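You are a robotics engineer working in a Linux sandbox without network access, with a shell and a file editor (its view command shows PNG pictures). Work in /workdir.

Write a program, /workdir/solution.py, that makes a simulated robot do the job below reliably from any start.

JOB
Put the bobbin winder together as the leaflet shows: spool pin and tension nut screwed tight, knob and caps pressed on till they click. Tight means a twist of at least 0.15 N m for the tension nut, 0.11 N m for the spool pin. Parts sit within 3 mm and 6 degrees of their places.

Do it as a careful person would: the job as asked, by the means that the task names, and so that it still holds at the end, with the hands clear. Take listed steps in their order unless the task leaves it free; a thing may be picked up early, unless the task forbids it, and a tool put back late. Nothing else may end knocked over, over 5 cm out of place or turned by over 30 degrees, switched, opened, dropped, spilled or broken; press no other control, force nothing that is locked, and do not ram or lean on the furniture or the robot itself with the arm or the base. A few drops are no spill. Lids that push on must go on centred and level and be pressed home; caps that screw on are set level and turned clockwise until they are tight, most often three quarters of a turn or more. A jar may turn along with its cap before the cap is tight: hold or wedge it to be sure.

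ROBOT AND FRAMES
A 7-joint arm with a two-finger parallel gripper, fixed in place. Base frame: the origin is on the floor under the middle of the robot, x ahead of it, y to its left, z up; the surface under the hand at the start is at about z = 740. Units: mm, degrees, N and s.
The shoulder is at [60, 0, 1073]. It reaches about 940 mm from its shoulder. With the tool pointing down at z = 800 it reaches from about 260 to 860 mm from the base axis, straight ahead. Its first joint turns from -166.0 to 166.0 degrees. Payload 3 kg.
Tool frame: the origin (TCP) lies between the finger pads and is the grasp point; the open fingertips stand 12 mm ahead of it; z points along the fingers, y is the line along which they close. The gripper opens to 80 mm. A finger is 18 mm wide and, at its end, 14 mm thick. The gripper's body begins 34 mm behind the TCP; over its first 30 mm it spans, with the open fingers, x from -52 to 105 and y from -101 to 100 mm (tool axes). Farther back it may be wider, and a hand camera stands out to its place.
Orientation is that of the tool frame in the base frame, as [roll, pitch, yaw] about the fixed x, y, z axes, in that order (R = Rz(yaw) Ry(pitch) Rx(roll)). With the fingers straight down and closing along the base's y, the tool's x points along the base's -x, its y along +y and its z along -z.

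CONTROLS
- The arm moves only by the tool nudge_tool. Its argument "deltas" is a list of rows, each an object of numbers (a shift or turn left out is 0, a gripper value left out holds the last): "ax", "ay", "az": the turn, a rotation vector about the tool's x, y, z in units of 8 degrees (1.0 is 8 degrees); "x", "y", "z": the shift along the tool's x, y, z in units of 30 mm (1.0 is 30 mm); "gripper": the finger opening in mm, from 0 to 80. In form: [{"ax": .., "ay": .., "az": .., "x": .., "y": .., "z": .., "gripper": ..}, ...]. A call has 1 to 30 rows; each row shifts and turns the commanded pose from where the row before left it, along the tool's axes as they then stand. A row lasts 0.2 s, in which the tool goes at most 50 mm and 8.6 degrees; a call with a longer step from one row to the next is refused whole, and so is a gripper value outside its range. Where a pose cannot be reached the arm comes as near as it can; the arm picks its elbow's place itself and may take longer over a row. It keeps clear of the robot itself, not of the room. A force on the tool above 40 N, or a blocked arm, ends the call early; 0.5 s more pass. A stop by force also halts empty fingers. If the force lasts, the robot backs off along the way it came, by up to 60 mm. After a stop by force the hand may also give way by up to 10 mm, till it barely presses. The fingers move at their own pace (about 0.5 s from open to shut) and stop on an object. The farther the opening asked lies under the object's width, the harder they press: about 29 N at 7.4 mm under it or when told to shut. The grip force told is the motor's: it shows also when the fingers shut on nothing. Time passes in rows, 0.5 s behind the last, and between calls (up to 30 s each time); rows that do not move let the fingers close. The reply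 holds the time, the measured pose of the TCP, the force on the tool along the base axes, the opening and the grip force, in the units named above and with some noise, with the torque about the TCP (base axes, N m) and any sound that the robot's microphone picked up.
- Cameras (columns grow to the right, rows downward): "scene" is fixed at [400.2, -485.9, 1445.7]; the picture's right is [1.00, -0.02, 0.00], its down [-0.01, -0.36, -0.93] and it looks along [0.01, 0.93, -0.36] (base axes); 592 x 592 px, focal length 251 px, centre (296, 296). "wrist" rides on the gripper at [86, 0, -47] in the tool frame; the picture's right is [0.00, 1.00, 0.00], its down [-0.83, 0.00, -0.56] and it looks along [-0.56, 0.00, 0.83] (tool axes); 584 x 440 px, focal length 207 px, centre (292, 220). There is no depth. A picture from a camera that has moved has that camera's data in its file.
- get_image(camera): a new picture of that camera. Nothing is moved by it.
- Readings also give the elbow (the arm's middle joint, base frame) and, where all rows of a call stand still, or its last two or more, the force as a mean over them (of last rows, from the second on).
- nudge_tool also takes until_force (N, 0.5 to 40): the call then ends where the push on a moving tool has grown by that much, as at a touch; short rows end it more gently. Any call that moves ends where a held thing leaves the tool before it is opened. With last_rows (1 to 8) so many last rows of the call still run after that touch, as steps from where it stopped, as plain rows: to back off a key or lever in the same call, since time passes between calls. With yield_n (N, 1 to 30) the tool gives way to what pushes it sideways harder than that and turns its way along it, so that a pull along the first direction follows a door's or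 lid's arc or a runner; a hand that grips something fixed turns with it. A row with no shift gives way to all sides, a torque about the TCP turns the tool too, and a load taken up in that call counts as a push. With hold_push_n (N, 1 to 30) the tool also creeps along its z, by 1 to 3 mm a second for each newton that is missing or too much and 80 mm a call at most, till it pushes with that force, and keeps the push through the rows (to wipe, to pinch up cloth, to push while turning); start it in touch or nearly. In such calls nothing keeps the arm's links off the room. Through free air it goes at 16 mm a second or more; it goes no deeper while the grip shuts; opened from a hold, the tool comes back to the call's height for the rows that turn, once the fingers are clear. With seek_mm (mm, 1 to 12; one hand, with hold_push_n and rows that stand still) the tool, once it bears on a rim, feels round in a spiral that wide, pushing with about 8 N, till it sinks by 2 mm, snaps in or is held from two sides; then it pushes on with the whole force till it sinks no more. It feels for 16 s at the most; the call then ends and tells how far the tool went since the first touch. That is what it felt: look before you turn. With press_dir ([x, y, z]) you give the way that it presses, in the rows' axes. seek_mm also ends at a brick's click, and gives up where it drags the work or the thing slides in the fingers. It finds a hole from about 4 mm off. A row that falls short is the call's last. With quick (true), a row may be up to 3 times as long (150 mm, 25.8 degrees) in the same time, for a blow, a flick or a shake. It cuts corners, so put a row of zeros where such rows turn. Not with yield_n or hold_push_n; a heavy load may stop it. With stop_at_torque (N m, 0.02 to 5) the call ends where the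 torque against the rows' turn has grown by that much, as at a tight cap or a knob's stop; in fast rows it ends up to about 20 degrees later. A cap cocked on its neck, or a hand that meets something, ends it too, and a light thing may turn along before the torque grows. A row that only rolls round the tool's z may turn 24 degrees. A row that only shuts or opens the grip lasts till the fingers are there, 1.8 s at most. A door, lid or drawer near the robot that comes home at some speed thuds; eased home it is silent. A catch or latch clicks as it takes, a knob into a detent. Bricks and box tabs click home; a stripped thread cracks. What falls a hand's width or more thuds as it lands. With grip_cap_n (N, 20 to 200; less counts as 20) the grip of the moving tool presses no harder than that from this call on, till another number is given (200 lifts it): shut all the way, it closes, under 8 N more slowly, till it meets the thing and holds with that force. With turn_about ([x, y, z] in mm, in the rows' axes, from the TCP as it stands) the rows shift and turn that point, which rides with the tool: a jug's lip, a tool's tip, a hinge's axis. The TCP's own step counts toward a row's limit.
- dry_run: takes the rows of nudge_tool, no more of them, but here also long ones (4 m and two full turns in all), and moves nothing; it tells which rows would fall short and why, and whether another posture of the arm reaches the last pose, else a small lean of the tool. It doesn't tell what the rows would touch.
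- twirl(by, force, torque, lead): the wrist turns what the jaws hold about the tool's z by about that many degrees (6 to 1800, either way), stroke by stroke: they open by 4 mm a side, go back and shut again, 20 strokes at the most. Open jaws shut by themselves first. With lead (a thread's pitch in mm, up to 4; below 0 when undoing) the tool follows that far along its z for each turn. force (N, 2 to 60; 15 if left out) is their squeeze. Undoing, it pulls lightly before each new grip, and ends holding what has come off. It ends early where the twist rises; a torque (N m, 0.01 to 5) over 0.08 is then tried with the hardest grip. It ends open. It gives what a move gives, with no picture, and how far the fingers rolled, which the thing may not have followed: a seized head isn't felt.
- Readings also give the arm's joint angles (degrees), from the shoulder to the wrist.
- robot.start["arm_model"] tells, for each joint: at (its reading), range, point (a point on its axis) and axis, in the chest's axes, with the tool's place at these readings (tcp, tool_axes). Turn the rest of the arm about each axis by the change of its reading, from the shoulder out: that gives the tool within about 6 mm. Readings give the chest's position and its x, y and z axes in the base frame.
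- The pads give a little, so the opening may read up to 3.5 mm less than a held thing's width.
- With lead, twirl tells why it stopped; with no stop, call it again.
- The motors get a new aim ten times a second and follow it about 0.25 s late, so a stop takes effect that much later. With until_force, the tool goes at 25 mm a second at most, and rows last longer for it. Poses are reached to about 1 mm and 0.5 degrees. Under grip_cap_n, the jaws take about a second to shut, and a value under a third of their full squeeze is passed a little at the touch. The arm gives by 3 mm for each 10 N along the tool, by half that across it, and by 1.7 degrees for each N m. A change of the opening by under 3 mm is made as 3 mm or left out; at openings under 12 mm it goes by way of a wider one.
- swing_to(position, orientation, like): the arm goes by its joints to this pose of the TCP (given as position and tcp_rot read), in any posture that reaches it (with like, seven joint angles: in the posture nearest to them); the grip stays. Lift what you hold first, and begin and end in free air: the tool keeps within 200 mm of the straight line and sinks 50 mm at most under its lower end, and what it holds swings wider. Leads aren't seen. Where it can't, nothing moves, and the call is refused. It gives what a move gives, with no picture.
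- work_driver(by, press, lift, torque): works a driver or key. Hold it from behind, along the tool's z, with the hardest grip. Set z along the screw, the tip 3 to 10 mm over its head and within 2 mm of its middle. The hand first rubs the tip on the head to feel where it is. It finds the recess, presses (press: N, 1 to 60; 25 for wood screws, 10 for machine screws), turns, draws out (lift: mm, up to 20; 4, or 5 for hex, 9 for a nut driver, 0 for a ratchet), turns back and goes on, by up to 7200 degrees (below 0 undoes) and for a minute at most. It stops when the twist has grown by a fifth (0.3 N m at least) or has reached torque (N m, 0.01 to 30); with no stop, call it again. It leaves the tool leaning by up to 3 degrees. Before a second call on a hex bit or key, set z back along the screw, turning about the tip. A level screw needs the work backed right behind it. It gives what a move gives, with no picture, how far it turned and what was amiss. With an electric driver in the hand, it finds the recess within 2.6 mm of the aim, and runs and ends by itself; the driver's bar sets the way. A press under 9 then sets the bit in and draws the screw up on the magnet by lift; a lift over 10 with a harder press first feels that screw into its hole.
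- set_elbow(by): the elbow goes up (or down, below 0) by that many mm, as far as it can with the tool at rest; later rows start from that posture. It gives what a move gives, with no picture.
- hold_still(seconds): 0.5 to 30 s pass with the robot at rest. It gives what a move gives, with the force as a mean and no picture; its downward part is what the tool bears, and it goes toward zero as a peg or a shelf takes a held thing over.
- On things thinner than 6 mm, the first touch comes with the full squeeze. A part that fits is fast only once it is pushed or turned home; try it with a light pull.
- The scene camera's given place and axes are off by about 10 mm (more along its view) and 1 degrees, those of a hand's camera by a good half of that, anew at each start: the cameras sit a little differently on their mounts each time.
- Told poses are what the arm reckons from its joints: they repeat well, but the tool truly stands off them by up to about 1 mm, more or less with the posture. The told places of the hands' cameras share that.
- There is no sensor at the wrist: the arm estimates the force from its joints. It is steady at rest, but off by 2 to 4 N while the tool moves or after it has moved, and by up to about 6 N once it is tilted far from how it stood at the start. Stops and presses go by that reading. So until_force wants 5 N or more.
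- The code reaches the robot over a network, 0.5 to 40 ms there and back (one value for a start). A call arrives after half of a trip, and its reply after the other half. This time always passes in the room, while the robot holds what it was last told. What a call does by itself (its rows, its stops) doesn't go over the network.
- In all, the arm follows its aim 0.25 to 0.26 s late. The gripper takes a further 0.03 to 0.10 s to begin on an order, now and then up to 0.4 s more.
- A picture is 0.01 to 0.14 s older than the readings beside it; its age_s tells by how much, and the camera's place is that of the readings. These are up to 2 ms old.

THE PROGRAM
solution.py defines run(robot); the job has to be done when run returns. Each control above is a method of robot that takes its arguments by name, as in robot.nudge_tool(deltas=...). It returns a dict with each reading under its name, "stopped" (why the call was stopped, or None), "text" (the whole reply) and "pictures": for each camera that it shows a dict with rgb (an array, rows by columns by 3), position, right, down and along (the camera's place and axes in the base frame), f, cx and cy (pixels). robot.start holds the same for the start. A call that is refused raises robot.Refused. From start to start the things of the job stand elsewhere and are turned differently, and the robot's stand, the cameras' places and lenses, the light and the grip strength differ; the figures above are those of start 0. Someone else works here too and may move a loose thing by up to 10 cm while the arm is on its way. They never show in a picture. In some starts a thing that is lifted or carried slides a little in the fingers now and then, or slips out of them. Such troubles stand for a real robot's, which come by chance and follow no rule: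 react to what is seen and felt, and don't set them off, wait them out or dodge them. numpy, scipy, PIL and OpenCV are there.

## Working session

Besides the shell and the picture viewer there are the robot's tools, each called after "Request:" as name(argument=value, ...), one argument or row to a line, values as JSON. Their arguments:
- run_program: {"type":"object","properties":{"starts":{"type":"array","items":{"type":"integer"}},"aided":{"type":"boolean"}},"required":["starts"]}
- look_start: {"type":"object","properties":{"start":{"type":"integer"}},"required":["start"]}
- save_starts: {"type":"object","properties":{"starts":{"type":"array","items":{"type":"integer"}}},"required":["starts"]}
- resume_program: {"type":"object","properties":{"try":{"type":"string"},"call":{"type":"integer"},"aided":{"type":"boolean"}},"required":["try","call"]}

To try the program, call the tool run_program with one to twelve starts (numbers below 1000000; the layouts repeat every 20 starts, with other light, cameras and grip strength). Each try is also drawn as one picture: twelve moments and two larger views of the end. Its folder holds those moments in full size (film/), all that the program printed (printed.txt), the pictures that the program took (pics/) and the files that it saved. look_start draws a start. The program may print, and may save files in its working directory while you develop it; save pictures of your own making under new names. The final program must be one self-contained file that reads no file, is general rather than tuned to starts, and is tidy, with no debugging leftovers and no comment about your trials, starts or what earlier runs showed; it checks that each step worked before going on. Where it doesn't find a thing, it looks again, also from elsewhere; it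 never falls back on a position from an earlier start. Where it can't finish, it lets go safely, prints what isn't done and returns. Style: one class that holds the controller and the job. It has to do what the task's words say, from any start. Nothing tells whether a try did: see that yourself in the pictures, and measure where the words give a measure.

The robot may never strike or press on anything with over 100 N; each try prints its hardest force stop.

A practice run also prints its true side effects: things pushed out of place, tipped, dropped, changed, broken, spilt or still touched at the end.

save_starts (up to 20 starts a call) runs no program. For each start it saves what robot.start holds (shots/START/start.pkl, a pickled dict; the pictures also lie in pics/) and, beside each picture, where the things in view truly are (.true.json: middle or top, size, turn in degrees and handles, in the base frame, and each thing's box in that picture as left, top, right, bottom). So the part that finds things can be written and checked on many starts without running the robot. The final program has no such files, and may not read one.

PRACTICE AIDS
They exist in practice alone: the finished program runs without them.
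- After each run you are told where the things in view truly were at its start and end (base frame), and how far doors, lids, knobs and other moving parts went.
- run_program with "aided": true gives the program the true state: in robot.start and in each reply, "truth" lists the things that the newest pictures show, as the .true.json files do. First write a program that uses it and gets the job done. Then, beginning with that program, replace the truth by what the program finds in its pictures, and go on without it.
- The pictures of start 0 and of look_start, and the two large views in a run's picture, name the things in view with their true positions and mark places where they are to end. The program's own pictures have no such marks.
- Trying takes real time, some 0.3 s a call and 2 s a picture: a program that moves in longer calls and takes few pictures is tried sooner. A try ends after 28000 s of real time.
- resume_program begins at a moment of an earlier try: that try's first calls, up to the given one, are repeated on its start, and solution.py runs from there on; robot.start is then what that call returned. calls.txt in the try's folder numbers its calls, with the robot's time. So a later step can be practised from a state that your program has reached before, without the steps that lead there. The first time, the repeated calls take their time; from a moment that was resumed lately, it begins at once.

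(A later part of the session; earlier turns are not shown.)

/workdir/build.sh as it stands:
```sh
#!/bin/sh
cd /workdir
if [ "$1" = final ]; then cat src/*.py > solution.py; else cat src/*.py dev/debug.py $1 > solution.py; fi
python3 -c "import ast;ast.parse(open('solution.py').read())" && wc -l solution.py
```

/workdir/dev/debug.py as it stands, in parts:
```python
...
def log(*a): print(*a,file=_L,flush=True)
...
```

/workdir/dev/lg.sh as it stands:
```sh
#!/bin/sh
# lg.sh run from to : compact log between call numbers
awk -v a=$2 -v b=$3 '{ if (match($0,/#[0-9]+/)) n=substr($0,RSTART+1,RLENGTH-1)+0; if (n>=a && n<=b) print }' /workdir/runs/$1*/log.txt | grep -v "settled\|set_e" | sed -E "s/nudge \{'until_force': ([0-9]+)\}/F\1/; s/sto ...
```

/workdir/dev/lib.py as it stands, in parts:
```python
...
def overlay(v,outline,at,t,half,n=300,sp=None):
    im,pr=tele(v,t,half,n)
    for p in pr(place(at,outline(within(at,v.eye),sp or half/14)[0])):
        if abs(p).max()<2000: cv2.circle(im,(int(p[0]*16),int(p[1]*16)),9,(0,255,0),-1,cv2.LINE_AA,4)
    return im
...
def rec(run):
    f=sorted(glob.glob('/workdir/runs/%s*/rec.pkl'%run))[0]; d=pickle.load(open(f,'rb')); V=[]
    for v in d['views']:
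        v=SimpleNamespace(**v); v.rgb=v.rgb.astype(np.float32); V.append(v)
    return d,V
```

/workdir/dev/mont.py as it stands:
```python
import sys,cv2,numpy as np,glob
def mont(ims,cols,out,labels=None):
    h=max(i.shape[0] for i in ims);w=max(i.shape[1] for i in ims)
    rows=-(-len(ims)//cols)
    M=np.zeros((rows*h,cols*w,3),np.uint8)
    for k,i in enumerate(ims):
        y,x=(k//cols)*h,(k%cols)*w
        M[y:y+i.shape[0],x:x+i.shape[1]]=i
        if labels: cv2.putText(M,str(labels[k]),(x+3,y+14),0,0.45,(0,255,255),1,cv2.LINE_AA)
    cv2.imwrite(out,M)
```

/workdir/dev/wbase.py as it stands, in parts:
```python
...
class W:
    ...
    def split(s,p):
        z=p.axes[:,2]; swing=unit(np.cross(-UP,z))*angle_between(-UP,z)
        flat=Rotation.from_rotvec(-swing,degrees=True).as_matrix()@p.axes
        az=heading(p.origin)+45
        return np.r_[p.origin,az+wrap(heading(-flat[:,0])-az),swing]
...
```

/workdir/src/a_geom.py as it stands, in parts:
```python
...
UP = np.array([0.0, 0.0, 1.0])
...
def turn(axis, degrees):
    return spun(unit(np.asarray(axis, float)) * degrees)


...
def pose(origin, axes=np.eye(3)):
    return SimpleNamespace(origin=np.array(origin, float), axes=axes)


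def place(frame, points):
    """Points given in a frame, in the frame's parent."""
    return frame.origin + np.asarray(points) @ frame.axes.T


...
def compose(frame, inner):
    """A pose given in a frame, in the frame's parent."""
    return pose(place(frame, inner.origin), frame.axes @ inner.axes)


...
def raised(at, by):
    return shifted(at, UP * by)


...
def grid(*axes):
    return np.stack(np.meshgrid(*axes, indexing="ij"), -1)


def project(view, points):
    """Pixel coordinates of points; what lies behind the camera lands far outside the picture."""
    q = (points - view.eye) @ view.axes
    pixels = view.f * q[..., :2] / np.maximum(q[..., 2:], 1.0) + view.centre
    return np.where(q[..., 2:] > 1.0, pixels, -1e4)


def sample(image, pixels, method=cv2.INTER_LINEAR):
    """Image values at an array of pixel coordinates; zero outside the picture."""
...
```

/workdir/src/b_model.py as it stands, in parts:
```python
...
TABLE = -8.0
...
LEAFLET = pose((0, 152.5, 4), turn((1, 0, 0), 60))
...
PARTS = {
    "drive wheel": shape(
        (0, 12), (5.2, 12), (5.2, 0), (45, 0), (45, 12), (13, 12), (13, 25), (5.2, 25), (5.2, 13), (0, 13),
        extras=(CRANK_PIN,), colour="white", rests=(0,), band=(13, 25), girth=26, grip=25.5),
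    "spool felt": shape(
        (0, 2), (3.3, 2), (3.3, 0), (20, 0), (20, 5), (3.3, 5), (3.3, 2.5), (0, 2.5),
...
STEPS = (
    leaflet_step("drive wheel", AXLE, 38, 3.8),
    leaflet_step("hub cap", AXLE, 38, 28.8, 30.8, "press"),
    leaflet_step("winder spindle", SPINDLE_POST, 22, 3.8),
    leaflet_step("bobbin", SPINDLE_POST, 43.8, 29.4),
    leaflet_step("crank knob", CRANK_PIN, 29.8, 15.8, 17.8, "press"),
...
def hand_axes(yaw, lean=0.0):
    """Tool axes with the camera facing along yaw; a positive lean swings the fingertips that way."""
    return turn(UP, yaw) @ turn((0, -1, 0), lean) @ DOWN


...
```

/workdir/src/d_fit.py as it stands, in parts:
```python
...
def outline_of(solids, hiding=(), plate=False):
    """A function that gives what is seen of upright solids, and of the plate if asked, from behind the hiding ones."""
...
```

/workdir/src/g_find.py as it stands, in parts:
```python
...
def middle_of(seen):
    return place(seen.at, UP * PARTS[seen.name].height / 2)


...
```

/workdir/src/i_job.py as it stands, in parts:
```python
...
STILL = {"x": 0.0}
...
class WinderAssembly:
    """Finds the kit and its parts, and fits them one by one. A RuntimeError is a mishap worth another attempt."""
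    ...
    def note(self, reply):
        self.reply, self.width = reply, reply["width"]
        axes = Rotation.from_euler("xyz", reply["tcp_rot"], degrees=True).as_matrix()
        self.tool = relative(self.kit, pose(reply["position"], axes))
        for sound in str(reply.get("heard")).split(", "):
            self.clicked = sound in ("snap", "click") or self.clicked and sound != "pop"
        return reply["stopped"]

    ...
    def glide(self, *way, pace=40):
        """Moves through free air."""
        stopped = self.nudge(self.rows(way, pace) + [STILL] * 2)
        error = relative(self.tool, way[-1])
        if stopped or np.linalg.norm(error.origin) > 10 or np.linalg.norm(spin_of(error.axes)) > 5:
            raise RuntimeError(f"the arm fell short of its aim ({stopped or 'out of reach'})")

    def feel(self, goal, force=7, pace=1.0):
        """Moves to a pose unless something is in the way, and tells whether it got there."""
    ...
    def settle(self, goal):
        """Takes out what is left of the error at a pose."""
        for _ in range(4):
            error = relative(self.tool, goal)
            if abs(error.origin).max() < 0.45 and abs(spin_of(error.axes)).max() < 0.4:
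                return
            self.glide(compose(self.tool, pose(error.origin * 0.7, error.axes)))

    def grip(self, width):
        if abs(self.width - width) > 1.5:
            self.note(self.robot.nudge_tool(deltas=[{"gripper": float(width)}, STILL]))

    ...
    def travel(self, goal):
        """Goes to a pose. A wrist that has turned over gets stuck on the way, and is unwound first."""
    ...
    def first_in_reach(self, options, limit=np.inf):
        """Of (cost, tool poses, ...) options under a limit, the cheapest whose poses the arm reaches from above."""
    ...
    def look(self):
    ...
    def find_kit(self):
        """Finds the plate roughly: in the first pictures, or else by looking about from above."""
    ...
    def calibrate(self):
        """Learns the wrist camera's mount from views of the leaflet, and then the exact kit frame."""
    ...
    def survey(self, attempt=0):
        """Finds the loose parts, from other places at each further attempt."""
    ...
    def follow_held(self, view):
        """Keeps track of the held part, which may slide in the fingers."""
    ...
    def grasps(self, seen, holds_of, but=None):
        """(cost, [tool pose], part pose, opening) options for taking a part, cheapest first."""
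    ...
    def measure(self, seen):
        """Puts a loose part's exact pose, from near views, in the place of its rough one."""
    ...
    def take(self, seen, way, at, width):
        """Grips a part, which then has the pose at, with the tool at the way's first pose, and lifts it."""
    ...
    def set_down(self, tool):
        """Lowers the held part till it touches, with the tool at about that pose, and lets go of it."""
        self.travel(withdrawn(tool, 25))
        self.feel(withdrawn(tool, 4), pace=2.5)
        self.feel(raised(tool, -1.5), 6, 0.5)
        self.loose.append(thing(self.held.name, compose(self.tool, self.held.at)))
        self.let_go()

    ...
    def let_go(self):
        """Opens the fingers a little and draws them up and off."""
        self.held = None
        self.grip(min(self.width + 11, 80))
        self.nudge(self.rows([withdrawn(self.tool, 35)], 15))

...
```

```bash
cd /workdir; cat > dev/stats.py <<'E'
import re,glob,sys,numpy as np,collections
H=collections.defaultdict(list); Gp=collections.defaultdict(list); B=collections.defaultdict(list)
for run in sys.argv[1:]:
  for f in sorted(glob.glob('/workdir/runs/%s*/log.txt'%run)):
    tag=f.split('/')[-2].replace('_start','/'); cl=0.7; phase=name=None
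    for l in open(f):
        if l.startswith('kit'): m=re.search(r' q ([\d.]+)',l); cl=float(m.group(1)) if m else cl
        m=re.match(r'== (\w+) (.*) #(\d+)',l)
        if m: phase,name,n=m.groups()
        m=re.match(r'  held \[(.*)\] fit \[(.*)\] tilt (\S+) q (\S+)',l)
        if m: H[name].append((float(m.group(4)),cl,np.array(m.group(2).split(),float)-np.array(m.group(1).split(),float),float(m.group(3)),tag,n))
        m=re.match(r'  gap (\S+) q \[(.*)\]',l)
        if m: Gp[name].append((max(eval(m.group(2)))/cl,m.group(1),phase,tag,n))
for name,h in H.items():
    h.sort(key=lambda x:x[0]); print('held %-15s n%d'%(name,len(h)),'lowest',['%.2f %s#%s'%(x[0],x[4],x[5]) for x in h[:3]],'median %.2f'%np.median([x[0] for x in h]),'moved>2:',[(x[2].round(1).tolist(),x[3],x[4]) for x in h if np.linalg.norm(x[2])>2.3 or x[3]>6][:4])
print('disc dz',np.sort([x[2][2] for x in H['tension disc']]).round(1))
for name,g in Gp.items():
    y=sorted(x for x in g if x[1]!='None'); no=sorted(x for x in g if x[1]=='None')
    print('gap %-15s n%d'%(name,len(y)),'lowest',['%.2f %s %s#%s'%(x[0],x[1],x[3],x[4]) for x in y[:2]],'range',min(float(x[1]) for x in y),max(float(x[1]) for x in y),'| absent highest',['%.2f %s#%s'%(x[0],x[3],x[4]) for x in no[-2:]])
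E
python3 dev/stats.py 020 021 023
```

```text
held drive wheel     n36 lowest ['0.55 021/134#42', '0.62 020/100#42', '0.63 020/118#42'] median 0.81 moved>2: []
held hub cap         n43 lowest ['0.49 021/134#415', '0.50 021/135#182', '0.54 021/134#216'] median 0.83 moved>2: []
held winder spindle  n32 lowest ['0.58 021/133#250', '0.63 020/100#149', '0.65 020/101#147'] median 0.82 moved>2: []
held bobbin          n31 lowest ['0.34 020/106#185', '0.51 020/110#185', '0.60 020/100#192'] median 0.76 moved>2: [([1.2, 0.2, -0.2], 9.5, '020/106')]
held crank knob      n30 lowest ['0.36 023/207#229', '0.64 020/112#281', '0.68 020/100#233'] median 0.80 moved>2: []
held tension disc    n59 lowest ['0.14 021/128#784', '0.18 023/211#501', '0.41 020/110#284'] median 0.70 moved>2: []
held tension spring  n28 lowest ['0.49 020/110#435', '0.51 020/101#381', '0.53 023/210#376'] median 0.69 moved>2: [([-2.7, 0.2, 0.5], 2.7, '023/211')]
held tension nut     n28 lowest ['0.74 020/110#473', '0.77 023/211#617', '0.80 021/132#717'] median 0.88 moved>2: []
held spool pin       n26 lowest ['0.40 023/204#489', '0.48 020/106#564', '0.61 020/105#502'] median 0.81 moved>2: []
held spool felt      n25 lowest ['0.70 020/100#602', '0.73 020/110#717', '0.73 021/128#1212'] median 0.82 moved>2: [([3.4, -0.1, 0.7], 0.4, '020/100')]
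held spool           n25 lowest ['0.58 020/100#650', '0.61 020/101#651', '0.66 023/207#732'] median 0.76 moved>2: []
held spool cap       n24 lowest ['0.58 020/105#657', '0.61 021/132#1417', '0.62 020/101#724'] median 0.79 moved>2: []
disc dz [-1.  -0.8 -0.8 -0.7 -0.7 -0.6 -0.6 -0.6 -0.5 -0.5 -0.4 -0.4 -0.3 -0.3
 -0.2 -0.2 -0.2 -0.2 -0.2 -0.2 -0.2 -0.2 -0.1 -0.1 -0.1 -0.1 -0.1 -0.1
 -0.1 -0.1 -0.  -0.  -0.  -0.  -0.  -0.   0.   0.   0.   0.   0.1  0.1
  0.1  0.1  0.1  0.1  0.1  0.2  0.2  0.2  0.2  0.2  0.4  0.5  0.5  0.5
  0.6  0.6  0.9]
gap drive wheel     n69 lowest ['0.85 -0.0 021/128#604', '0.90 -0.05 023/205#528'] range -0.13 0.3 | absent highest []
gap hub cap         n33 lowest ['0.95 0.92 023/207#95', '0.96 1.55 023/205#105'] range 0.9 1.69 | absent highest ['0.24 023/203#125']
gap winder spindle  n32 lowest ['0.83 -0.02 020/106#147', '0.84 -0.22 023/208#123'] range -1.07 0.33 | absent highest []
gap bobbin          n31 lowest ['0.90 0.34 023/201#183', '0.94 0.51 021/137#345'] range 0.1 0.86 | absent highest []
gap crank knob      n30 lowest ['0.96 1.1 020/112#281', '1.04 0.56 021/138#321'] range 0.56 1.48 | absent highest []
gap tension disc    n58 lowest ['0.62 -1.62 023/211#501', '0.80 0.86 020/101#339'] range -1.62 4.6 | absent highest ['0.29 023/200#303', '0.93 023/209#387']
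gap tension spring  n28 lowest ['0.62 -0.46 020/103#358', '0.62 3.09 023/211#544'] range -1.05 3.09 | absent highest []
gap tension nut     n98 lowest ['0.27 0.04 020/101#468', '0.30 -0.34 023/210#455'] range -0.63 7.35 | absent highest ['0.26 023/200#541', '0.30 023/200#484']
gap spool pin       n96 lowest ['0.65 0.07 023/210#564', '0.68 -0.0 021/126#1110'] range -0.71 6.43 | absent highest ['0.11 023/200#704']
gap spool felt      n25 lowest ['0.05 0.05 020/110#717', '0.07 0.37 020/103#584'] range -0.72 0.37 | absent highest []
gap spool           n25 lowest ['0.94 0.32 023/206#679', '0.95 0.14 023/209#748'] range -0.43 0.67 | absent highest []
gap spool cap       n37 lowest ['0.91 1.85 023/202#687', '0.93 2.12 023/206#718'] range -0.36 2.38 | absent highest ['0.29 023/208#825', '0.29 023/208#898']
```

```bash
cd /workdir; cat > dev/_exp.py <<'E'

def _assemble(w):
    w.find_kit(); w.calibrate(); w.survey(); _S.cur=STEPS[5]
    rng=np.random.default_rng(1)
    for seen in [s for s in w.loose if s.name=='tension disc']:
        w.measure(seen)
        o=w.first_in_reach(w.grasps(seen,holds_for_post)); w.take(seen,*o[1:]); w0=w.width; k=0; ws=[]
        try:
            for k in range(14):
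                w.travel(pose((rng.uniform(-120,120),rng.uniform(-40,40),117),hand_axes(rng.uniform(20,170)))); ws.append(w.width)
            w.follow_held(w.look())
            w.set_down(w.taken_from); print('held',w0,ws)
        except RuntimeError as e: print('LOST at',k,w0,ws); w.let_go()
WinderAssembly.assemble=_assemble
E
./build.sh dev/_exp.py
```

```text
1824 solution.py
```

Request:
run_program(
  starts=[202,208,206],
  aided=true,
)

```text
start 202: the program ran to its end; ended at 234 s after 127 calls; force stops 0; side effects: none; picture: runs/025_start202/film.png
truly, at the start (base frame, mm): drive wheel middle [509.0, 445.0, 761.0], turned -45.0 degrees; winder spindle middle [382.0, 361.0, 768.0], turned -45.0 degrees; steel bobbin middle [412.0, 288.0, 753.0], turned -37.0 degrees; tension disc middle [361.0, 622.0, 760.0], turned -45.0 degrees; tension disc middle [400.0, 583.0, 760.0], turned -45.0 degrees; tension spring middle [237.0, 634.0, 755.0], turned 125.0 degrees; spool felt middle [442.0, 540.0, 760.0], turned -45.0 degrees; orange spool middle [229.0, 772.0, 770.0], turned -82.0 degrees; hub cap middle [460.0, 361.0, 755.0], turned 135.0 degrees; crank knob middle [428.0, 407.0, 764.0], turned 135.0 degrees; tension nut middle [213.0, 663.0, 755.0], turned 117.0 degrees; spool pin middle [206.0, 495.0, 755.0], turned -121.0 degrees; spool cap middle [285.0, 390.0, 752.0], turned -49.0 degrees; winder base middle [315.0, 520.0, 789.0], turned -45.0 degrees; work board middle [403.0, 608.0, 749.0], turned -45.0 degrees; winder leaflet middle [491.0, 696.0, 881.0], turned -45.0 degrees
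truly, at the end (base frame, mm): drive wheel middle [509.0, 445.0, 761.0], turned -45.0 degrees; winder spindle middle [382.0, 361.0, 768.0], turned -45.0 degrees; tension disc middle [359.0, 623.0, 760.0], turned -46.0 degrees; tension disc middle [398.0, 585.0, 760.0], turned -43.0 degrees; tension spring middle [237.0, 634.0, 755.0], turned 125.0 degrees; spool felt middle [442.0, 540.0, 760.0], turned -45.0 degrees; orange spool middle [229.0, 772.0, 770.0], turned -82.0 degrees; tension nut middle [213.0, 663.0, 755.0], turned 117.0 degrees; spool pin middle [206.0, 495.0, 755.0], turned -121.0 degrees; work board middle [403.0, 608.0, 749.0], turned -45.0 degrees; winder base middle [315.0, 520.0, 789.0], turned -45.0 degrees; winder leaflet middle [491.0, 696.0, 881.0], turned -45.0 degrees; green spool middle [100.0, 853.0, 762.0], turned 135.0 degrees; thread wax middle [55.0, 809.0, 750.0], turned 135.0 degrees; blue spool middle [56.0, 897.0, 762.0], turned 135.0 degrees; yellow spool middle [11.0, 853.0, 762.0], turned 135.0 degrees
held 24.2 [24.2, 24.2, 24.2, 24.2, 24.2, 24.2, 24.2, 24.2, 24.2, 24.2, 24.2, 24.2, 24.2, 24.2]
held 24.6 [24.6, 24.6, 24.6, 24.6, 24.6, 24.6, 24.6, 24.6, 24.6, 24.6, 24.6, 24.6, 24.6, 24.6]

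start 208: the program ran to its end; ended at 238 s after 122 calls; force stops 0; side effects: none; picture: runs/025_start208/film.png
truly, at the start (base frame, mm): drive wheel middle [509.0, 445.0, 761.0], turned -45.0 degrees; winder spindle middle [369.0, 345.0, 768.0], turned -79.0 degrees; steel bobbin middle [296.0, 396.0, 753.0], turned -52.0 degrees; tension disc middle [361.0, 622.0, 760.0], turned -45.0 degrees; tension disc middle [400.0, 583.0, 760.0], turned -45.0 degrees; tension spring middle [252.0, 708.0, 755.0], turned -57.0 degrees; spool felt middle [442.0, 540.0, 760.0], turned -45.0 degrees; orange spool middle [241.0, 750.0, 770.0], turned -129.0 degrees; hub cap middle [260.0, 436.0, 755.0], turned 80.0 degrees; crank knob middle [428.0, 407.0, 764.0], turned 135.0 degrees; tension nut middle [221.0, 651.0, 755.0], turned 11.0 degrees; spool pin middle [159.0, 566.0, 756.0], turned 96.0 degrees; spool cap middle [149.0, 709.0, 752.0], turned -155.0 degrees; winder base middle [315.0, 520.0, 789.0], turned -45.0 degrees; work board middle [403.0, 608.0, 749.0], turned -45.0 degrees; folded green t-shirt middle [640.0, 244.0, 771.0], turned -44.0 degrees
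truly, at the end (base frame, mm): drive wheel middle [509.0, 446.0, 761.0], turned -45.0 degrees; winder spindle middle [369.0, 345.0, 768.0], turned -79.0 degrees; tension disc middle [361.0, 623.0, 760.0], turned -45.0 degrees; tension disc middle [402.0, 582.0, 760.0], turned -43.0 degrees; tension spring middle [252.0, 708.0, 755.0], turned -57.0 degrees; spool felt middle [442.0, 540.0, 760.0], turned -45.0 degrees; orange spool middle [241.0, 750.0, 770.0], turned -129.0 degrees; crank knob middle [428.0, 407.0, 764.0], turned 135.0 degrees; tension nut middle [221.0, 651.0, 755.0], turned 11.0 degrees; spool cap middle [148.0, 710.0, 752.0], turned -154.0 degrees; work board middle [403.0, 608.0, 749.0], turned -45.0 degrees; winder base middle [315.0, 520.0, 789.0], turned -45.0 degrees; winder leaflet middle [490.0, 696.0, 881.0], turned -45.0 degrees; green spool middle [100.0, 853.0, 762.0], turned 135.0 degrees; thread wax middle [55.0, 809.0, 750.0], turned 135.0 degrees; yellow bobbin middle [11.0, 764.0, 745.0], turned 135.0 degrees
held 24.1 [24.1, 24.1, 24.1, 24.1, 24.1, 24.1, 24.1, 24.1, 24.1, 24.1, 24.1, 24.1, 24.1, 24.1]
held 24.8 [24.5, 24.8, 24.8, 24.8, 24.8, 24.8, 24.8, 24.8, 24.8, 24.8, 24.8, 24.5, 24.5, 24.5]

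start 206: the program ran to its end; ended at 264 s after 138 calls; force stops 0; side effects: none; picture: runs/025_start206/film.png
truly, at the start (base frame, mm): drive wheel middle [438.0, 375.0, 761.0], turned -45.0 degrees; winder spindle middle [290.0, 279.0, 768.0], turned -99.0 degrees; steel bobbin middle [207.0, 318.0, 745.0], turned 16.0 degrees; tension disc middle [290.0, 552.0, 760.0], turned -45.0 degrees; tension disc middle [329.0, 513.0, 760.0], turned -45.0 degrees; spool felt middle [371.0, 469.0, 760.0], turned -45.0 degrees; orange spool middle [180.0, 667.0, 770.0], turned 57.0 degrees; hub cap middle [389.0, 290.0, 755.0], turned 135.0 degrees; crank knob middle [188.0, 385.0, 757.0], turned -140.0 degrees; tension nut middle [118.0, 459.0, 755.0], turned 52.0 degrees; spool pin middle [70.0, 494.0, 756.0], turned -138.0 degrees; spool cap middle [127.0, 651.0, 755.0], turned 104.0 degrees; folded green t-shirt middle [569.0, 173.0, 771.0], turned -44.0 degrees; folded grey t-shirt middle [573.0, 183.0, 750.0], turned -46.0 degrees; winder base middle [244.0, 449.0, 789.0], turned -45.0 degrees; work board middle [332.0, 537.0, 749.0], turned -45.0 degrees
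truly, at the end (base frame, mm): drive wheel middle [438.0, 375.0, 761.0], turned -45.0 degrees; tension disc middle [290.0, 551.0, 760.0], turned -45.0 degrees; tension disc middle [329.0, 513.0, 760.0], turned -35.0 degrees; spool felt middle [371.0, 469.0, 760.0], turned -45.0 degrees; orange spool middle [180.0, 667.0, 770.0], turned 57.0 degrees; tension nut middle [118.0, 459.0, 755.0], turned 52.0 degrees; spool pin middle [70.0, 494.0, 756.0], turned -139.0 degrees; spool cap middle [127.0, 651.0, 755.0], turned 104.0 degrees; work board middle [332.0, 537.0, 749.0], turned -45.0 degrees; winder base middle [244.0, 449.0, 789.0], turned -45.0 degrees; winder leaflet middle [420.0, 625.0, 881.0], turned -45.0 degrees; green spool middle [29.0, 783.0, 762.0], turned 135.0 degrees; folded grey t-shirt middle [573.0, 183.0, 750.0], turned -46.0 degrees; thread wax middle [-16.0, 738.0, 750.0], turned 135.0 degrees; folded green t-shirt middle [569.0, 173.0, 771.0], turned -44.0 degrees; yellow bobbin middle [-60.0, 694.0, 745.0], turned 135.0 degrees
held 24.7 [24.7, 24.7, 24.7, 24.7, 24.7, 24.7, 24.7, 24.7, 24.7, 24.7, 24.7, 24.7, 24.7, 24.7]
held 23.8 [23.8, 23.8, 23.8, 23.8, 23.8, 23.8, 23.8, 23.8, 23.8, 23.8, 23.8, 23.8, 23.8, 23.2]
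```

```bash
cd /workdir; for f in runs/02[0135]_*/log.txt; do awk -v r=$(echo $f | cut -c15-17) '/^  grasp/{p=($3=="disc"); if(p){s=$0; gsub(/[][]/," ",s); split(s,a," "); z=a[6]; yaw=a[8]; y=a[5]; room=$NF; if(z<21||z>23||y<100) p=0}} p&&/ g0 /{ s=$0; gsub(/[][]/," ",s); split(s,a," "); match($0,/ w [0-9.]+/); line=sprintf("%d:%s", yaw, substr($0,RSTART+3,RLENGTH-3)); p=0; q=1} q&&/PRACTICE/{print line; q=0} q&&/held thing left/{print line"S"; q=0} q&&/^  held/{print line; q=0}' $f; done | sort -n | tr '\n' ' '; echo; grep "grasp" runs/023_start204/log.txt | sed -E 's/in part.*open/open/' | cut -c1-130; grep -c . runs/023_start204/log.txt; grep "set down" runs/023_start204/log.txt
```

```text
63:23.1 63:23.1S 63:23.2 63:23.2 64:23.1 64:23.1 64:23.2 65:23.2 65:23.4 66:23.2 66:23.2S 66:23.3 68:23.0 68:23.1 68:23.1 68:23.2 69:23.0 69:23.1S 69:23.1S 71:23.4 73:23.0 73:23.1 73:23.1 73:23.2 73:23.2 73:23.2S 74:23.1 74:23.1 74:23.8S 75:23.1 75:24.0 76:23.8 77:23.8 77:24.0 78:24.0 78:24.2 78:24.2 78:24.3 78:24.3 78:24.4 79:24.1 79:24.2 79:24.2 79:24.4 80:24.3 80:24.4 80:24.4 81:24.3 82:24.5 82:24.6 86:24.8 89:24.6 93:24.6 94:24.7 99:24.4 99:24.4S 99:24.6 100:24.2 100:24.2 100:24.3 100:24.4 100:24.4 100:24.4 101:24.3 102:23.9 102:24.2 103:24.0 117:23.1 
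  grasp drive wheel [189.88  84.86  25.33] yaw 60 lean 0 open 38 room [13.33  1.5  20.34]
  grasp spool cap [  4.94 -93.96  13.96] yaw 72 lean 0 open 36 room [ 1.96  1.77 13.72]
  grasp hub cap [ 37.4  -81.53  14.01] yaw 88 lean 0 open 34 room [ 2.01  6.1  15.03]
  grasp winder spindle [159.9  -65.02  25.42] yaw 125 lean 0 open 28 room [11.04  2.08 19.5 ]
  grasp bobbin [ 235.87 -104.05   13.51] yaw 2 lean 0 open 37 room [ 1.51  5.91 25.  ]
  grasp crank knob [159.66  -0.21  27.97] yaw 136 lean 0 open 31 room [11.93  6.08 23.02]
  grasp tension disc [-40.02 105.51  22.15] yaw 80 lean 0 open 38 room [ 0.15  6.07 20.55]
  grasp tension disc [ 15.11 105.57  22.12] yaw 68 lean 0 open 38 room [0.12 5.7  5.89]
  grasp tension spring [-103.15  127.25   14.03] yaw 92 lean 0 open 25 room [2.03 6.01 3.47]
  grasp tension nut [-166.05   23.12   13.93] yaw -175 lean 0 open 37 room [ 1.93  6.39 25.  ]
  grasp spool pin [-146.84  100.87   13.3 ] yaw 105 lean 0 open 29 room [ 1.3   4.11 19.64]
  grasp spool pin [-183.96  -16.01   15.8 ] yaw 94 lean 22 open 18 room [ 1.3   5.46 15.69]
  grasp spool felt [ 76.08 105.66  22.35] yaw 81 lean 0 open 52 room [0.35 6.01 4.26]
  grasp spool [-260.58 -122.63   27.92] yaw 166 lean 0 open 44 room [15.92  6.02 25.  ]
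  grasp spool cap [-198.95   60.1    14.  ] yaw 121 lean 0 open 36 room [ 2.    6.11 25.  ]
369
  set down [-200.   60.   14.] yaw 130 lean 0
  set down [-180.01  -37.32   13.39] yaw 90 lean 0
```

```bash
cd /workdir; cat > dev/_y.py <<'E'
from lib import *
for run in sorted(glob.glob('/workdir/runs/023_*')):
    d,V=rec(run.split('/')[-1]); S=[v for v in V if v.tag.startswith('survey')][:10]; out=[]
    def col(P):
        c=[sample(v.rgb,p)[(sample(v.clear,p,cv2.INTER_NEAREST)>0)&(np.linalg.norm(P-v.eye,axis=1)<300)] for v in S for p in [project(v,P)]]
        c=np.log(np.concatenate(c)+4)-d['wood']; r,g,b=c.T
        return np.percentile(np.c_[r-g,g-b,(r+g+b)/3],[15,50,85],axis=0).T
    L=col(grid(np.arange(-345,-290,3.),np.arange(-150,100,3.),[TABLE]).reshape(-1,3))
    R=col(grid(np.arange(285,320,3.),np.arange(-150,100,3.),[TABLE]).reshape(-1,3))
    s=V[-1].loose; cap=[x for x in [v for v in V if v.step=='drive wheel'][0].loose if x.name=='spool cap'][0]
    C=col(middle_of(cap)+grid(*[np.arange(-5,6,1.)]*2,[4]).reshape(-1,3))
    di=[x for x in [v for v in V if v.step=='drive wheel'][0].loose if x.name=='tension disc'][0]
    D=col(middle_of(di)+np.array([turn(UP,a)[:,0]*8 for a in range(0,360,10)]))
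    print(run[-3:],'tableL',L[0],L[1],L[2,1].round(2),'R',R[:,1],'cap',C[:,1],'disc',D[:,1])
E
python3 dev/_y.py
```

```text
200 tableL [-0.12 -0.11 -0.1 ] [-0.19 -0.17 -0.16] 0.17 R [-0.08 -0.14  0.1 ] cap [-0.14 -0.26  0.38] disc [-0.11 -0.2  -0.05]
201 tableL [-0.12 -0.11 -0.1 ] [-0.18 -0.17 -0.16] 0.25 R [-0.08 -0.13 -0.02] cap [-0.16 -0.28  0.47] disc [-0.11 -0.18 -0.11]
202 tableL [-0.12 -0.11 -0.1 ] [-0.18 -0.17 -0.16] 0.25 R [-0.08 -0.12 -0.  ] cap [-0.14 -0.26  0.56] disc [-0.11 -0.18 -0.11]
203 tableL [-0.13 -0.12 -0.11] [-0.17 -0.16 -0.15] 0.21 R [-0.1  -0.14  0.03] cap [-0.16 -0.25  0.4 ] disc [-0.12 -0.17 -0.11]
204 tableL [-0.12 -0.11 -0.11] [-0.2  -0.19 -0.18] 0.23 R [-0.08 -0.15  0.  ] cap [-0.15 -0.29  0.5 ] disc [-0.11 -0.2  -0.16]
205 tableL [-0.12 -0.12 -0.11] [-0.16 -0.16 -0.15] 0.13 R [-0.09 -0.12 -0.18] cap [-0.13 -0.22  0.11] disc [-0.12 -0.19 -0.28]
206 tableL [-0.1  -0.1  -0.09] [-0.17 -0.16 -0.16] 0.25 R [-0.07 -0.12 -0.03] cap [-0.14 -0.27  0.41] disc [-0.1 -0.2 -0.1]
207 tableL [-0.11 -0.1  -0.09] [-0.2  -0.19 -0.19] 0.18 R [-0.07 -0.14 -0.13] cap [-0.14 -0.29  0.45] disc [-0.1  -0.2  -0.21]
208 tableL [-0.12 -0.11 -0.1 ] [-0.2  -0.18 -0.17] 0.24 R [-0.08 -0.13  0.13] cap [-0.1  -0.19  0.02] disc [-0.11 -0.2  -0.06]
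209 tableL [-0.11 -0.11 -0.1 ] [-0.18 -0.17 -0.16] 0.16 R [-0.08 -0.13 -0.12] cap [-0.14 -0.27  0.33] disc [-0.11 -0.19 -0.26]
210 tableL [-0.12 -0.12 -0.11] [-0.18 -0.17 -0.17] 0.16 R [-0.09 -0.13 -0.09] cap [-0.15 -0.27  0.37] disc [-0.12 -0.2  -0.17]
211 tableL [-0.1  -0.09 -0.09] [-0.18 -0.17 -0.17] 0.15 R [-0.07 -0.12 -0.19] cap [-0.11 -0.24  0.37] disc [-0.1  -0.19 -0.22]
```

```bash
cd /workdir; cat > dev/_exp.py <<'E'

def _assemble(w):
    w.find_kit(); w.calibrate(); w.survey(); _S.cur=STEPS[5]
    seen=min([s for s in w.loose if s.name=='tension disc'],key=lambda s:s.at.origin[0]); w.measure(seen)
    R=w.robot
    for yaw in(68,90):
      for cap in(200,20):
        tool=pose(seen.at.origin+UP*12,hand_axes(yaw)); w.grip(38); w.travel(raised(tool,15)); w.settle(raised(tool,15)); res=[]
        for dz in(-1.5,0,0.35,0.7,1.05):
            w.feel(raised(tool,-2.5),6,0.5); z0=w.tool.origin[2]
            w.note(R.nudge_tool(deltas=[{'z':-dz/30},STILL,STILL,{'gripper':0.0},STILL,STILL,STILL],grip_cap_n=cap)); z1=w.tool.origin[2]; w1=w.width; g=w.reply['gripper_force']
            w.note(R.nudge_tool(deltas=[{'z':-1.5/30},{'z':-1.5/30}]+[{'az':0.5},{'az':-0.5}]*4+[STILL]*2)); ok=w.width
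            res.append('dz%.1f z%.1f w%.1f %.0fN>%.1f'%(dz,z1-z0,w1,g,ok))
            if ok>15: w.feel(raised(tool,0),6,0.5)
            w.note(R.nudge_tool(deltas=[{'gripper':38.0},STILL],grip_cap_n=200)); w.glide(raised(tool,4))
            if ok<15: break
        print(yaw,cap,' | '.join(res)); w.glide(raised(tool,40)); w.measure(seen)
WinderAssembly.assemble=_assemble
E
./build.sh dev/_exp.py
```

```text
1828 solution.py
```

Request:
run_program(
  starts=[202],
  aided=true,
)

```text
start 202: the program ran to its end; ended at 416 s after 237 calls; force stops 1, the hardest at 40 N; side effects: none; picture: runs/026_start202/film.png
truly, at the start (base frame, mm): drive wheel middle [509.0, 445.0, 761.0], turned -45.0 degrees; winder spindle middle [382.0, 361.0, 768.0], turned -45.0 degrees; steel bobbin middle [412.0, 288.0, 753.0], turned -37.0 degrees; tension disc middle [361.0, 622.0, 760.0], turned -45.0 degrees; tension disc middle [400.0, 583.0, 760.0], turned -45.0 degrees; tension spring middle [237.0, 634.0, 755.0], turned 125.0 degrees; spool felt middle [442.0, 540.0, 760.0], turned -45.0 degrees; orange spool middle [229.0, 772.0, 770.0], turned -82.0 degrees; hub cap middle [460.0, 361.0, 755.0], turned 135.0 degrees; crank knob middle [428.0, 407.0, 764.0], turned 135.0 degrees; tension nut middle [213.0, 663.0, 755.0], turned 117.0 degrees; spool pin middle [206.0, 495.0, 755.0], turned -121.0 degrees; spool cap middle [285.0, 390.0, 752.0], turned -49.0 degrees; winder base middle [315.0, 520.0, 789.0], turned -45.0 degrees; work board middle [403.0, 608.0, 749.0], turned -45.0 degrees; winder leaflet middle [491.0, 696.0, 881.0], turned -45.0 degrees
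truly, at the end (base frame, mm): drive wheel middle [511.0, 444.0, 761.0], turned -45.0 degrees; winder spindle middle [383.0, 359.0, 768.0], turned -45.0 degrees; tension disc middle [347.0, 613.0, 750.0], turned -51.0 degrees; tension disc middle [401.0, 582.0, 760.0], turned -45.0 degrees; tension spring middle [239.0, 633.0, 755.0], turned 125.0 degrees; spool felt middle [444.0, 538.0, 760.0], turned -45.0 degrees; orange spool middle [231.0, 770.0, 770.0], turned -82.0 degrees; tension nut middle [215.0, 661.0, 755.0], turned 117.0 degrees; spool pin middle [208.0, 493.0, 755.0], turned -121.0 degrees; work board middle [405.0, 606.0, 749.0], turned -45.0 degrees; winder base middle [317.0, 518.0, 789.0], turned -45.0 degrees; winder leaflet middle [492.0, 694.0, 881.0], turned -45.0 degrees; green spool middle [100.0, 853.0, 762.0], turned 135.0 degrees; thread wax middle [55.0, 809.0, 750.0], turned 135.0 degrees; yellow bobbin middle [11.0, 764.0, 745.0], turned 135.0 degrees; blue spool middle [56.0, 897.0, 762.0], turned 135.0 degrees
68 200 dz-1.5 z0.8 w23.0 36N>23.0 | dz0.0 z0.0 w23.0 36N>23.0 | dz0.3 z0.1 w23.0 36N>23.0 | dz0.7 z0.6 w23.0 36N>23.0 | dz1.1 z1.0 w23.0 35N>23.0
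68 20 dz-1.5 z0.1 w23.4 18N>23.4 | dz0.0 z0.0 w23.4 17N>23.4 | dz0.3 z0.1 w23.3 22N>23.3 | dz0.7 z0.1 w23.4 17N>23.4 | dz1.1 z-0.2 w23.4 17N>23.4
90 200 dz-1.5 z0.5 w24.6 36N>24.6 | dz0.0 z0.5 w24.6 36N>24.6 | dz0.3 z0.2 w24.6 36N>24.6 | dz0.7 z1.0 w24.6 36N>24.6 | dz1.1 z0.3 w24.6 36N>24.6
90 20 dz-1.5 z0.1 w28.9 0N>28.7 | dz0.0 z0.2 w0.0 14N>0.0
```

```bash
cd /workdir; cat > dev/leafshift.py <<'E'
from lib import *
d,V=rec(sys.argv[1])
sheet=grid(np.arange(0,160.),np.arange(420.)-210); P=LEAFLET.origin+sheet[...,::-1]@LEAFLET.axes[:,:2].T
def flat(v):
    p=project(v,P); f=cv2.GaussianBlur(sample(np.log(v.rgb.mean(-1)+10),p),(0,0),1.5); return np.float32(f-cv2.GaussianBlur(f,(0,0),6)),sample(v.clear,p,cv2.INTER_NEAREST)
S=[v for v in V if v.tag.startswith('survey')]; ref,m0=flat(S[4]); out=[]
for v in V[9:]:
    f,m=flat(v); r=[]
    for x0 in(30,300):
        if (m&m0)[30:130,x0:x0+90].mean()>0.8:
            c=cv2.matchTemplate(f[10:150,x0-20:x0+110],ref[30:130,x0:x0+90],cv2.TM_CCOEFF_NORMED); i,j=np.unravel_index(c.argmax(),c.shape)
            if c.max()>0.5: r.append('%s%d,%d'%('LR'[x0>100],j-20,i-20))
    if r: out.append('#%d %s'%(v.n,' '.join(r)))
print('; '.join(out))
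E
python3 dev/leafshift.py 023_start204; grep "^==" runs/023_start204/log.txt | awk '{printf "%s %s %s %s; ",$2,$3,$4,$5}'
```

```text
#23 L0,0; #29 L0,0; #31 L0,0; #451 L0,0; #595 L4,5
put_on drive wheel #41; put_on hub cap #76; press hub cap #152; put_on winder spindle #168; put_on bobbin #209 t301; put_on crank knob #249; press crank knob #289; put_on tension disc #298; put_on tension disc #337; put_on tension spring #382; put_on tension nut #426; screw_by_rim tension nut #465; put_on spool pin #489; screw_by_shaft spool pin #573; put_on spool felt #611; put_on spool #653 t1286; put_on spool cap #691; press spool cap #736; 
```

```bash
cd /workdir; dev/lg.sh 023_start204 489 573 170 | grep -v "direct cost"; cat > dev/_y.py <<'E'
from lib import *
d,V=rec('023_start204'); ims=[]
for v in V:
    if 470<v.n<570:
        ims.append(cv2.putText(cv2.resize(v.rgb.astype(np.uint8)[...,::-1],None,fx=0.6,fy=0.6,interpolation=cv2.INTER_AREA),'%d %s'%(v.n,v.tag.split('/')[-1]),(5,15),0,0.5,(0,0,255)))
print(len(ims)); ims=ims[:12]; ims+=[ims[0]*0]*(-len(ims)%4)
cv2.imwrite('v/a.png',np.vstack([np.hstack(ims[i:i+4]) for i in range(0,len(ims),4)]))
E
python3 dev/_y.py
```

```text
== put_on spool pin #489 
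 measured (([-185.58, 139.91, 13.33]), tilt 98.0 head -45 q 0.59, moved, ([-0.48, -2.11, -0.43]))
 measured (([-185.51, 139.91, 13.32]), tilt 98.0 head -45 q 0.57, moved, ([ 0.04, -0.03, -0. ]))
 move cost 5.40 (7s)
 grasp spool pin [-146.84 100.87 13.3 ] yaw 105 lean 0 in part [-7.63 -0.01 54.42] open 29 room [ 1.3 4.11 19.64]
 #505 nudge g29 [-159.34 112.82 59.2 ] F [3.4, -0.7, 1.5] w 28.7 
 #509 F7 [-147.04 101.22 16.7 ] F [1.9, 1.1, -0.5] w 28.7 
 #510 F6 [-146.4 100.02 13.7 ] F [1.2, 1.0, -0.3] w 28.7 
 #511 nudge g0 [-146.4 100.02 13.5 ] F [1.4, 0.7, -0.6] w 4.9 
 set down [-180.01 -37.32 13.39] yaw 90 lean 0
 #516 F7 [-179.99 -37.43 17.1 ] F [0.7, -0.7, -0.7] w 4.9 
 #517 F6 [-179.7 -37.29 12.8 ] F [0.2, -0.1, -0.8] w 4.9 
 bottom at -7.8
 #518 nudge g16 [-179.78 -37.5 12.3 ] F [0.4, 0.4, -0.6] w 15.7 
 #520 nudge g80 [-179.63 -37.22 47.2 ] F [1.5, -1.2, -1.0] w 80.0 
 measured (([-186.43, 19.22, 13.34]), tilt 98.0 head -86 q 0.54, moved, ([-4.04, 0.75, 0.85]))
 measured (([-186.43, 19.19, 13.34]), tilt 98.0 head -86 q 0.56, moved, ([-0. , -0.03, -0. ]))
 grasp spool pin [-183.96 -16.01 15.8 ] yaw 94 lean 22 in part [-7.34 0. 34.6 ] open 18 room [ 1.3 5.46 15.69]
 #537 nudge g18 [-184.08 -18.62 59.1 ] F [1.0, -2.5, 0.8] w 17.7 
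 #542 F7 [-184.22 -15.51 18.9 ] F [1.9, -0.3, -1.5] w 17.7 
 #543 F6 [-184.15 -15.44 15.9 ] F [1.4, -0.9, -0.7] w 17.7 
 #544 nudge g0 [-184.15 -15.44 15.8 ] F [1.4, -0.9, -0.7] w 4.9 
 plate [ 0.72 -0.79 -0.18] 1.04 crank 0.8 q 0.73 (1s)
 held [-31.2 0. 15.39] fit [-30.92 -0.25 16. ] tilt 0.3 q 0.4 
 #556 F7 [-87.26 18.6 67.7 ] F [1.6, -0.4, 3.0] w 4.9 
 #561 F7 [-87.33 18.53 65.2 ] F [1.0, -0.4, 3.3] w 4.9 stop6 
 #562 F7 [-87.4 18.46 65.2 ] F [1.3, -0.2, 3.3] w 4.9 stop4 
 #563 nudge {hold_push_n: 8, seek_mm: 4} [-88.04 19.09 60.1 ] F [1.2, -0.1, 2.8] w 5.2 stopped in row 5: it sank and bears again, or is held from two sides {the tool went
 #564 F7 [-88.04 19.09 60.1 ] F [1.2, -1.0, 3.6] w 5.2 stop2 
 bottom at 6.1
 #565 nudge g16 [-88.04 19.09 60.1 ] F [1.1, -1.2, 3.2] w 16.2 
 #567 nudge g80 [-87.33 18.95 95.3 ] F [1.1, -0.1, 4.3] w 80.0 
 plate [-0.77 -0.23 0.17] 0.88 crank 0.8 q 0.55 (1s)
 gap 5.4 q [0.73, 0.71]
== screw_by_shaft spool pin #573 
 plate [-0.86 -0.2 0.29] 0.88 crank 0.8 q 0.55 (1s)
 gap 5.25 q [0.69, 0.68]
11
```

```bash
cd /workdir; for r in 021_start124 021_start129 021_start128 020_start103; do echo $r; awk '/== press crank/{p=1;next} /^==/{p=0} p' runs/$r/log.txt | grep "heard\|until_force.: [234]" | sed -E "s/Tz [-0-9.]+//; s/ +/ /g" | cut -c1-170; done; grep -n "for force" -A8 old/src_021/i_job.py
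```

```text
021_start124
 #440 t643 nudge {'until_force': 33} [95. 1.63 81. ] F [1.6, -1.0, 4.4] w 0.0 stopped in row 19: F {'heard': 'snap, pop'}
 #441 t646 nudge {'until_force': 40} [96.41 1.63 80.9 ] F [2.4, -2.7, 5.0] w 0.0 stopped in row 16: the force on the tool passed its limit at 43 N (the 
 #442 t649 nudge {'until_force': 40} [97.75 4.11 81.1 ] F [1.1, -5.0, 6.4] w 0.2 stopped in row 13: the force on the tool passed its limit at 40 N (the 
 #443 t650 nudge [ 97.19 4.25 104.7 ] F [0.9, 1.1, -0.5] w 0.0 {'heard': 'snap'}
021_start129
 #411 t612 nudge {'until_force': 33} [95.9 2.13 80.96] F [2.0, -1.6, 8.5] w 0.0 stopped in row 20: F {'heard': 'snap, pop'}
 #412 t616 nudge {'until_force': 40} [96.04 3.55 81.06] F [-0.4, -0.9, 7.1] w 0.2 stopped in row 17: the force on the tool passed its limit at 43 N (the 
 #413 t619 nudge {'until_force': 40} [97.67 4.89 81.06] F [0.8, -3.3, 10.4] w 0.2 stopped in row 16: the force on the tool passed its limit at 41 N (the 
 #414 t621 nudge [ 96.68 4.47 104.26] F [0.2, -0.5, 1.6] w 0.0 {'heard': 'snap'}
021_start128
 #505 t747 nudge {'until_force': 33} [94.01 1.83 81.43] F [1.5, -2.5, 5.5] w 0.0 stopped in row 19: F {'heard': 'snap, pop'}
 #506 t750 nudge {'until_force': 40} [95.35 3.03 81.23] F [-0.2, -2.3, 7.8] w 0.3 stopped in row 16: the force on the tool passed its limit at 42 N (the {'heard': 'snap'}
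020_start103
 #272 t387 nudge {'until_force': 25} [97.1 0.74 81.08] F [0.5, -2.8, 3.7] w 0.0 stopped in row 15: F {'heard': 'snap, pop'}
 #273 t391 nudge {'until_force': 32} [97.31 0.95 81.08] F [0.2, -1.2, 4.0] w 0.0 stopped in row 16: F {'heard': 'snap'}
556:        for force in (33, 40, 40):
557-            self.nudge(self.rows([raised(tool, -34)], 1.2), until_force=force)
558-            gap = self.tool.origin[2] - home[2]
559-            if self.clicked and gap < 1.5:
560-                break
561-        self.glide(raised(self.tool, 25), pace=15)
562-        if gap > (2.8 if self.clicked else 1.0):
563-            raise RuntimeError(f"the {step.name} has not clicked home")
564-
```

```bash
cd /workdir; dev/lg.sh 021_start128 784 850 150 | grep -v "nudge g\|direct" | head -24; grep -n "gap 4.6" runs/02[013]*/log.txt | cut -c1-100;  cat > dev/_y.py <<'E'
from lib import *
ims=[]
for run,a,b in(('021_start128',784,850),('023_start211',501,545),('023_start207',229,275),('020_start106',185,225)):
    d,V=rec(run); v=[v for v in V if a<v.n<b and v.held][1]
    ims.append(overlay(v,outline_of([PARTS[v.held.name]]),compose(v.tool,v.held.at),place(v.tool,middle_of(v.held)),28,300))
cv2.imwrite('v/a.png',np.hstack(ims))
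E
python3 dev/_y.py
```

```text
survey #784 felt 77,104 0.71; spool -215,113 t5 0.61; nut -159,26 t3 0.65; cap 33,16 t106 0.22; pin -142,-77 t98 0.45; disc -254,18 t32 0.64; spring -
== put_on tension disc #784 
 measured (([-253.45, 17.58, 2.84]), tilt 28.6 head -78 q 0.36, moved, ([ 0.34, -0.85, -0.04]))
 measured (([-253.33, 17.87, 2.68]), tilt 28.9 head -95 q 0.35, moved, ([-0.12, 0.26, -0.16]))
 move cost inf (1s)
 grasp tension disc [-253.79 12.08 13.18] yaw -85 lean 29 in part [ 0. -0. 12.] open 38 room [-0.01 6.05 2.68]
 #805 F7 [-253.9 11.84 16.53] F [0.0, 0.9, 1.0] w 37.7 
 #806 F6 [-253.61 11.98 13.63] F [0.2, -0.2, 4.8] w 37.9 
 plate [-1.42 -0.15 0.15] -0.25 crank 2.1 q 0.58 (1s)
 held [-0.76 0. 12. ] fit [ 0.28 -0.06 12.94] tilt 0.4 q 0.14 
 #816 F7 [-39.58 -24.66 101.93] F [0.8, 0.5, 1.8] w 25.1 stop7 
 #817 F7 [-39.93 -25.01 102.33] F [0.7, 0.7, 1.7] w 25.1 stop3 
 #818 nudge {hold_push_n: 8, seek_mm: 4} [-39.79 -24.58 94.93] F [1.1, 0.1, 0.6] w 24.9 stopped in row 5: it sank and bears again, or is held from two
 #819 F7 [-39.79 -24.58 94.93] F [0.4, 0.0, 0.9] w 24.9 stop5 
!! #819 insert (the tension disc does not go on its post)
 set down [-253.33 12.4 14.13] yaw -85 lean 29
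 #823 F7 [-253.47 12.12 17.83] F [-0.2, -1.5, 1.2] w 24.9 
 #824 F6 [-253.26 12.33 14.83] F [-1.9, 0.4, 3.5] w 24.9 
 bottom at -16.0
== take_stock tension disc #827 
 plate [-3.45 -1.96 0.2 ] -0.46 crank 1.9 q 0.68 (1s)
 kit [311.11 522.09 748.47] -44.88527421329104
runs/020_start100/log.txt:266:  gap 4.66 q [0.56, 0.53]
runs/021_start124/log.txt:256:  gap 4.6 q [0.36, 0.67]Traceback (most recent call last):
  File "/workdir/dev/_y.py", line 4, in <module>
    d,V=rec(run); v=[v for v in V if a<v.n<b and v.held][1]
                    ~~~~~~~~~~~~~~~~~~~~~~~~~~~~~~~~~~~~^^^
IndexError: list index out of range
```

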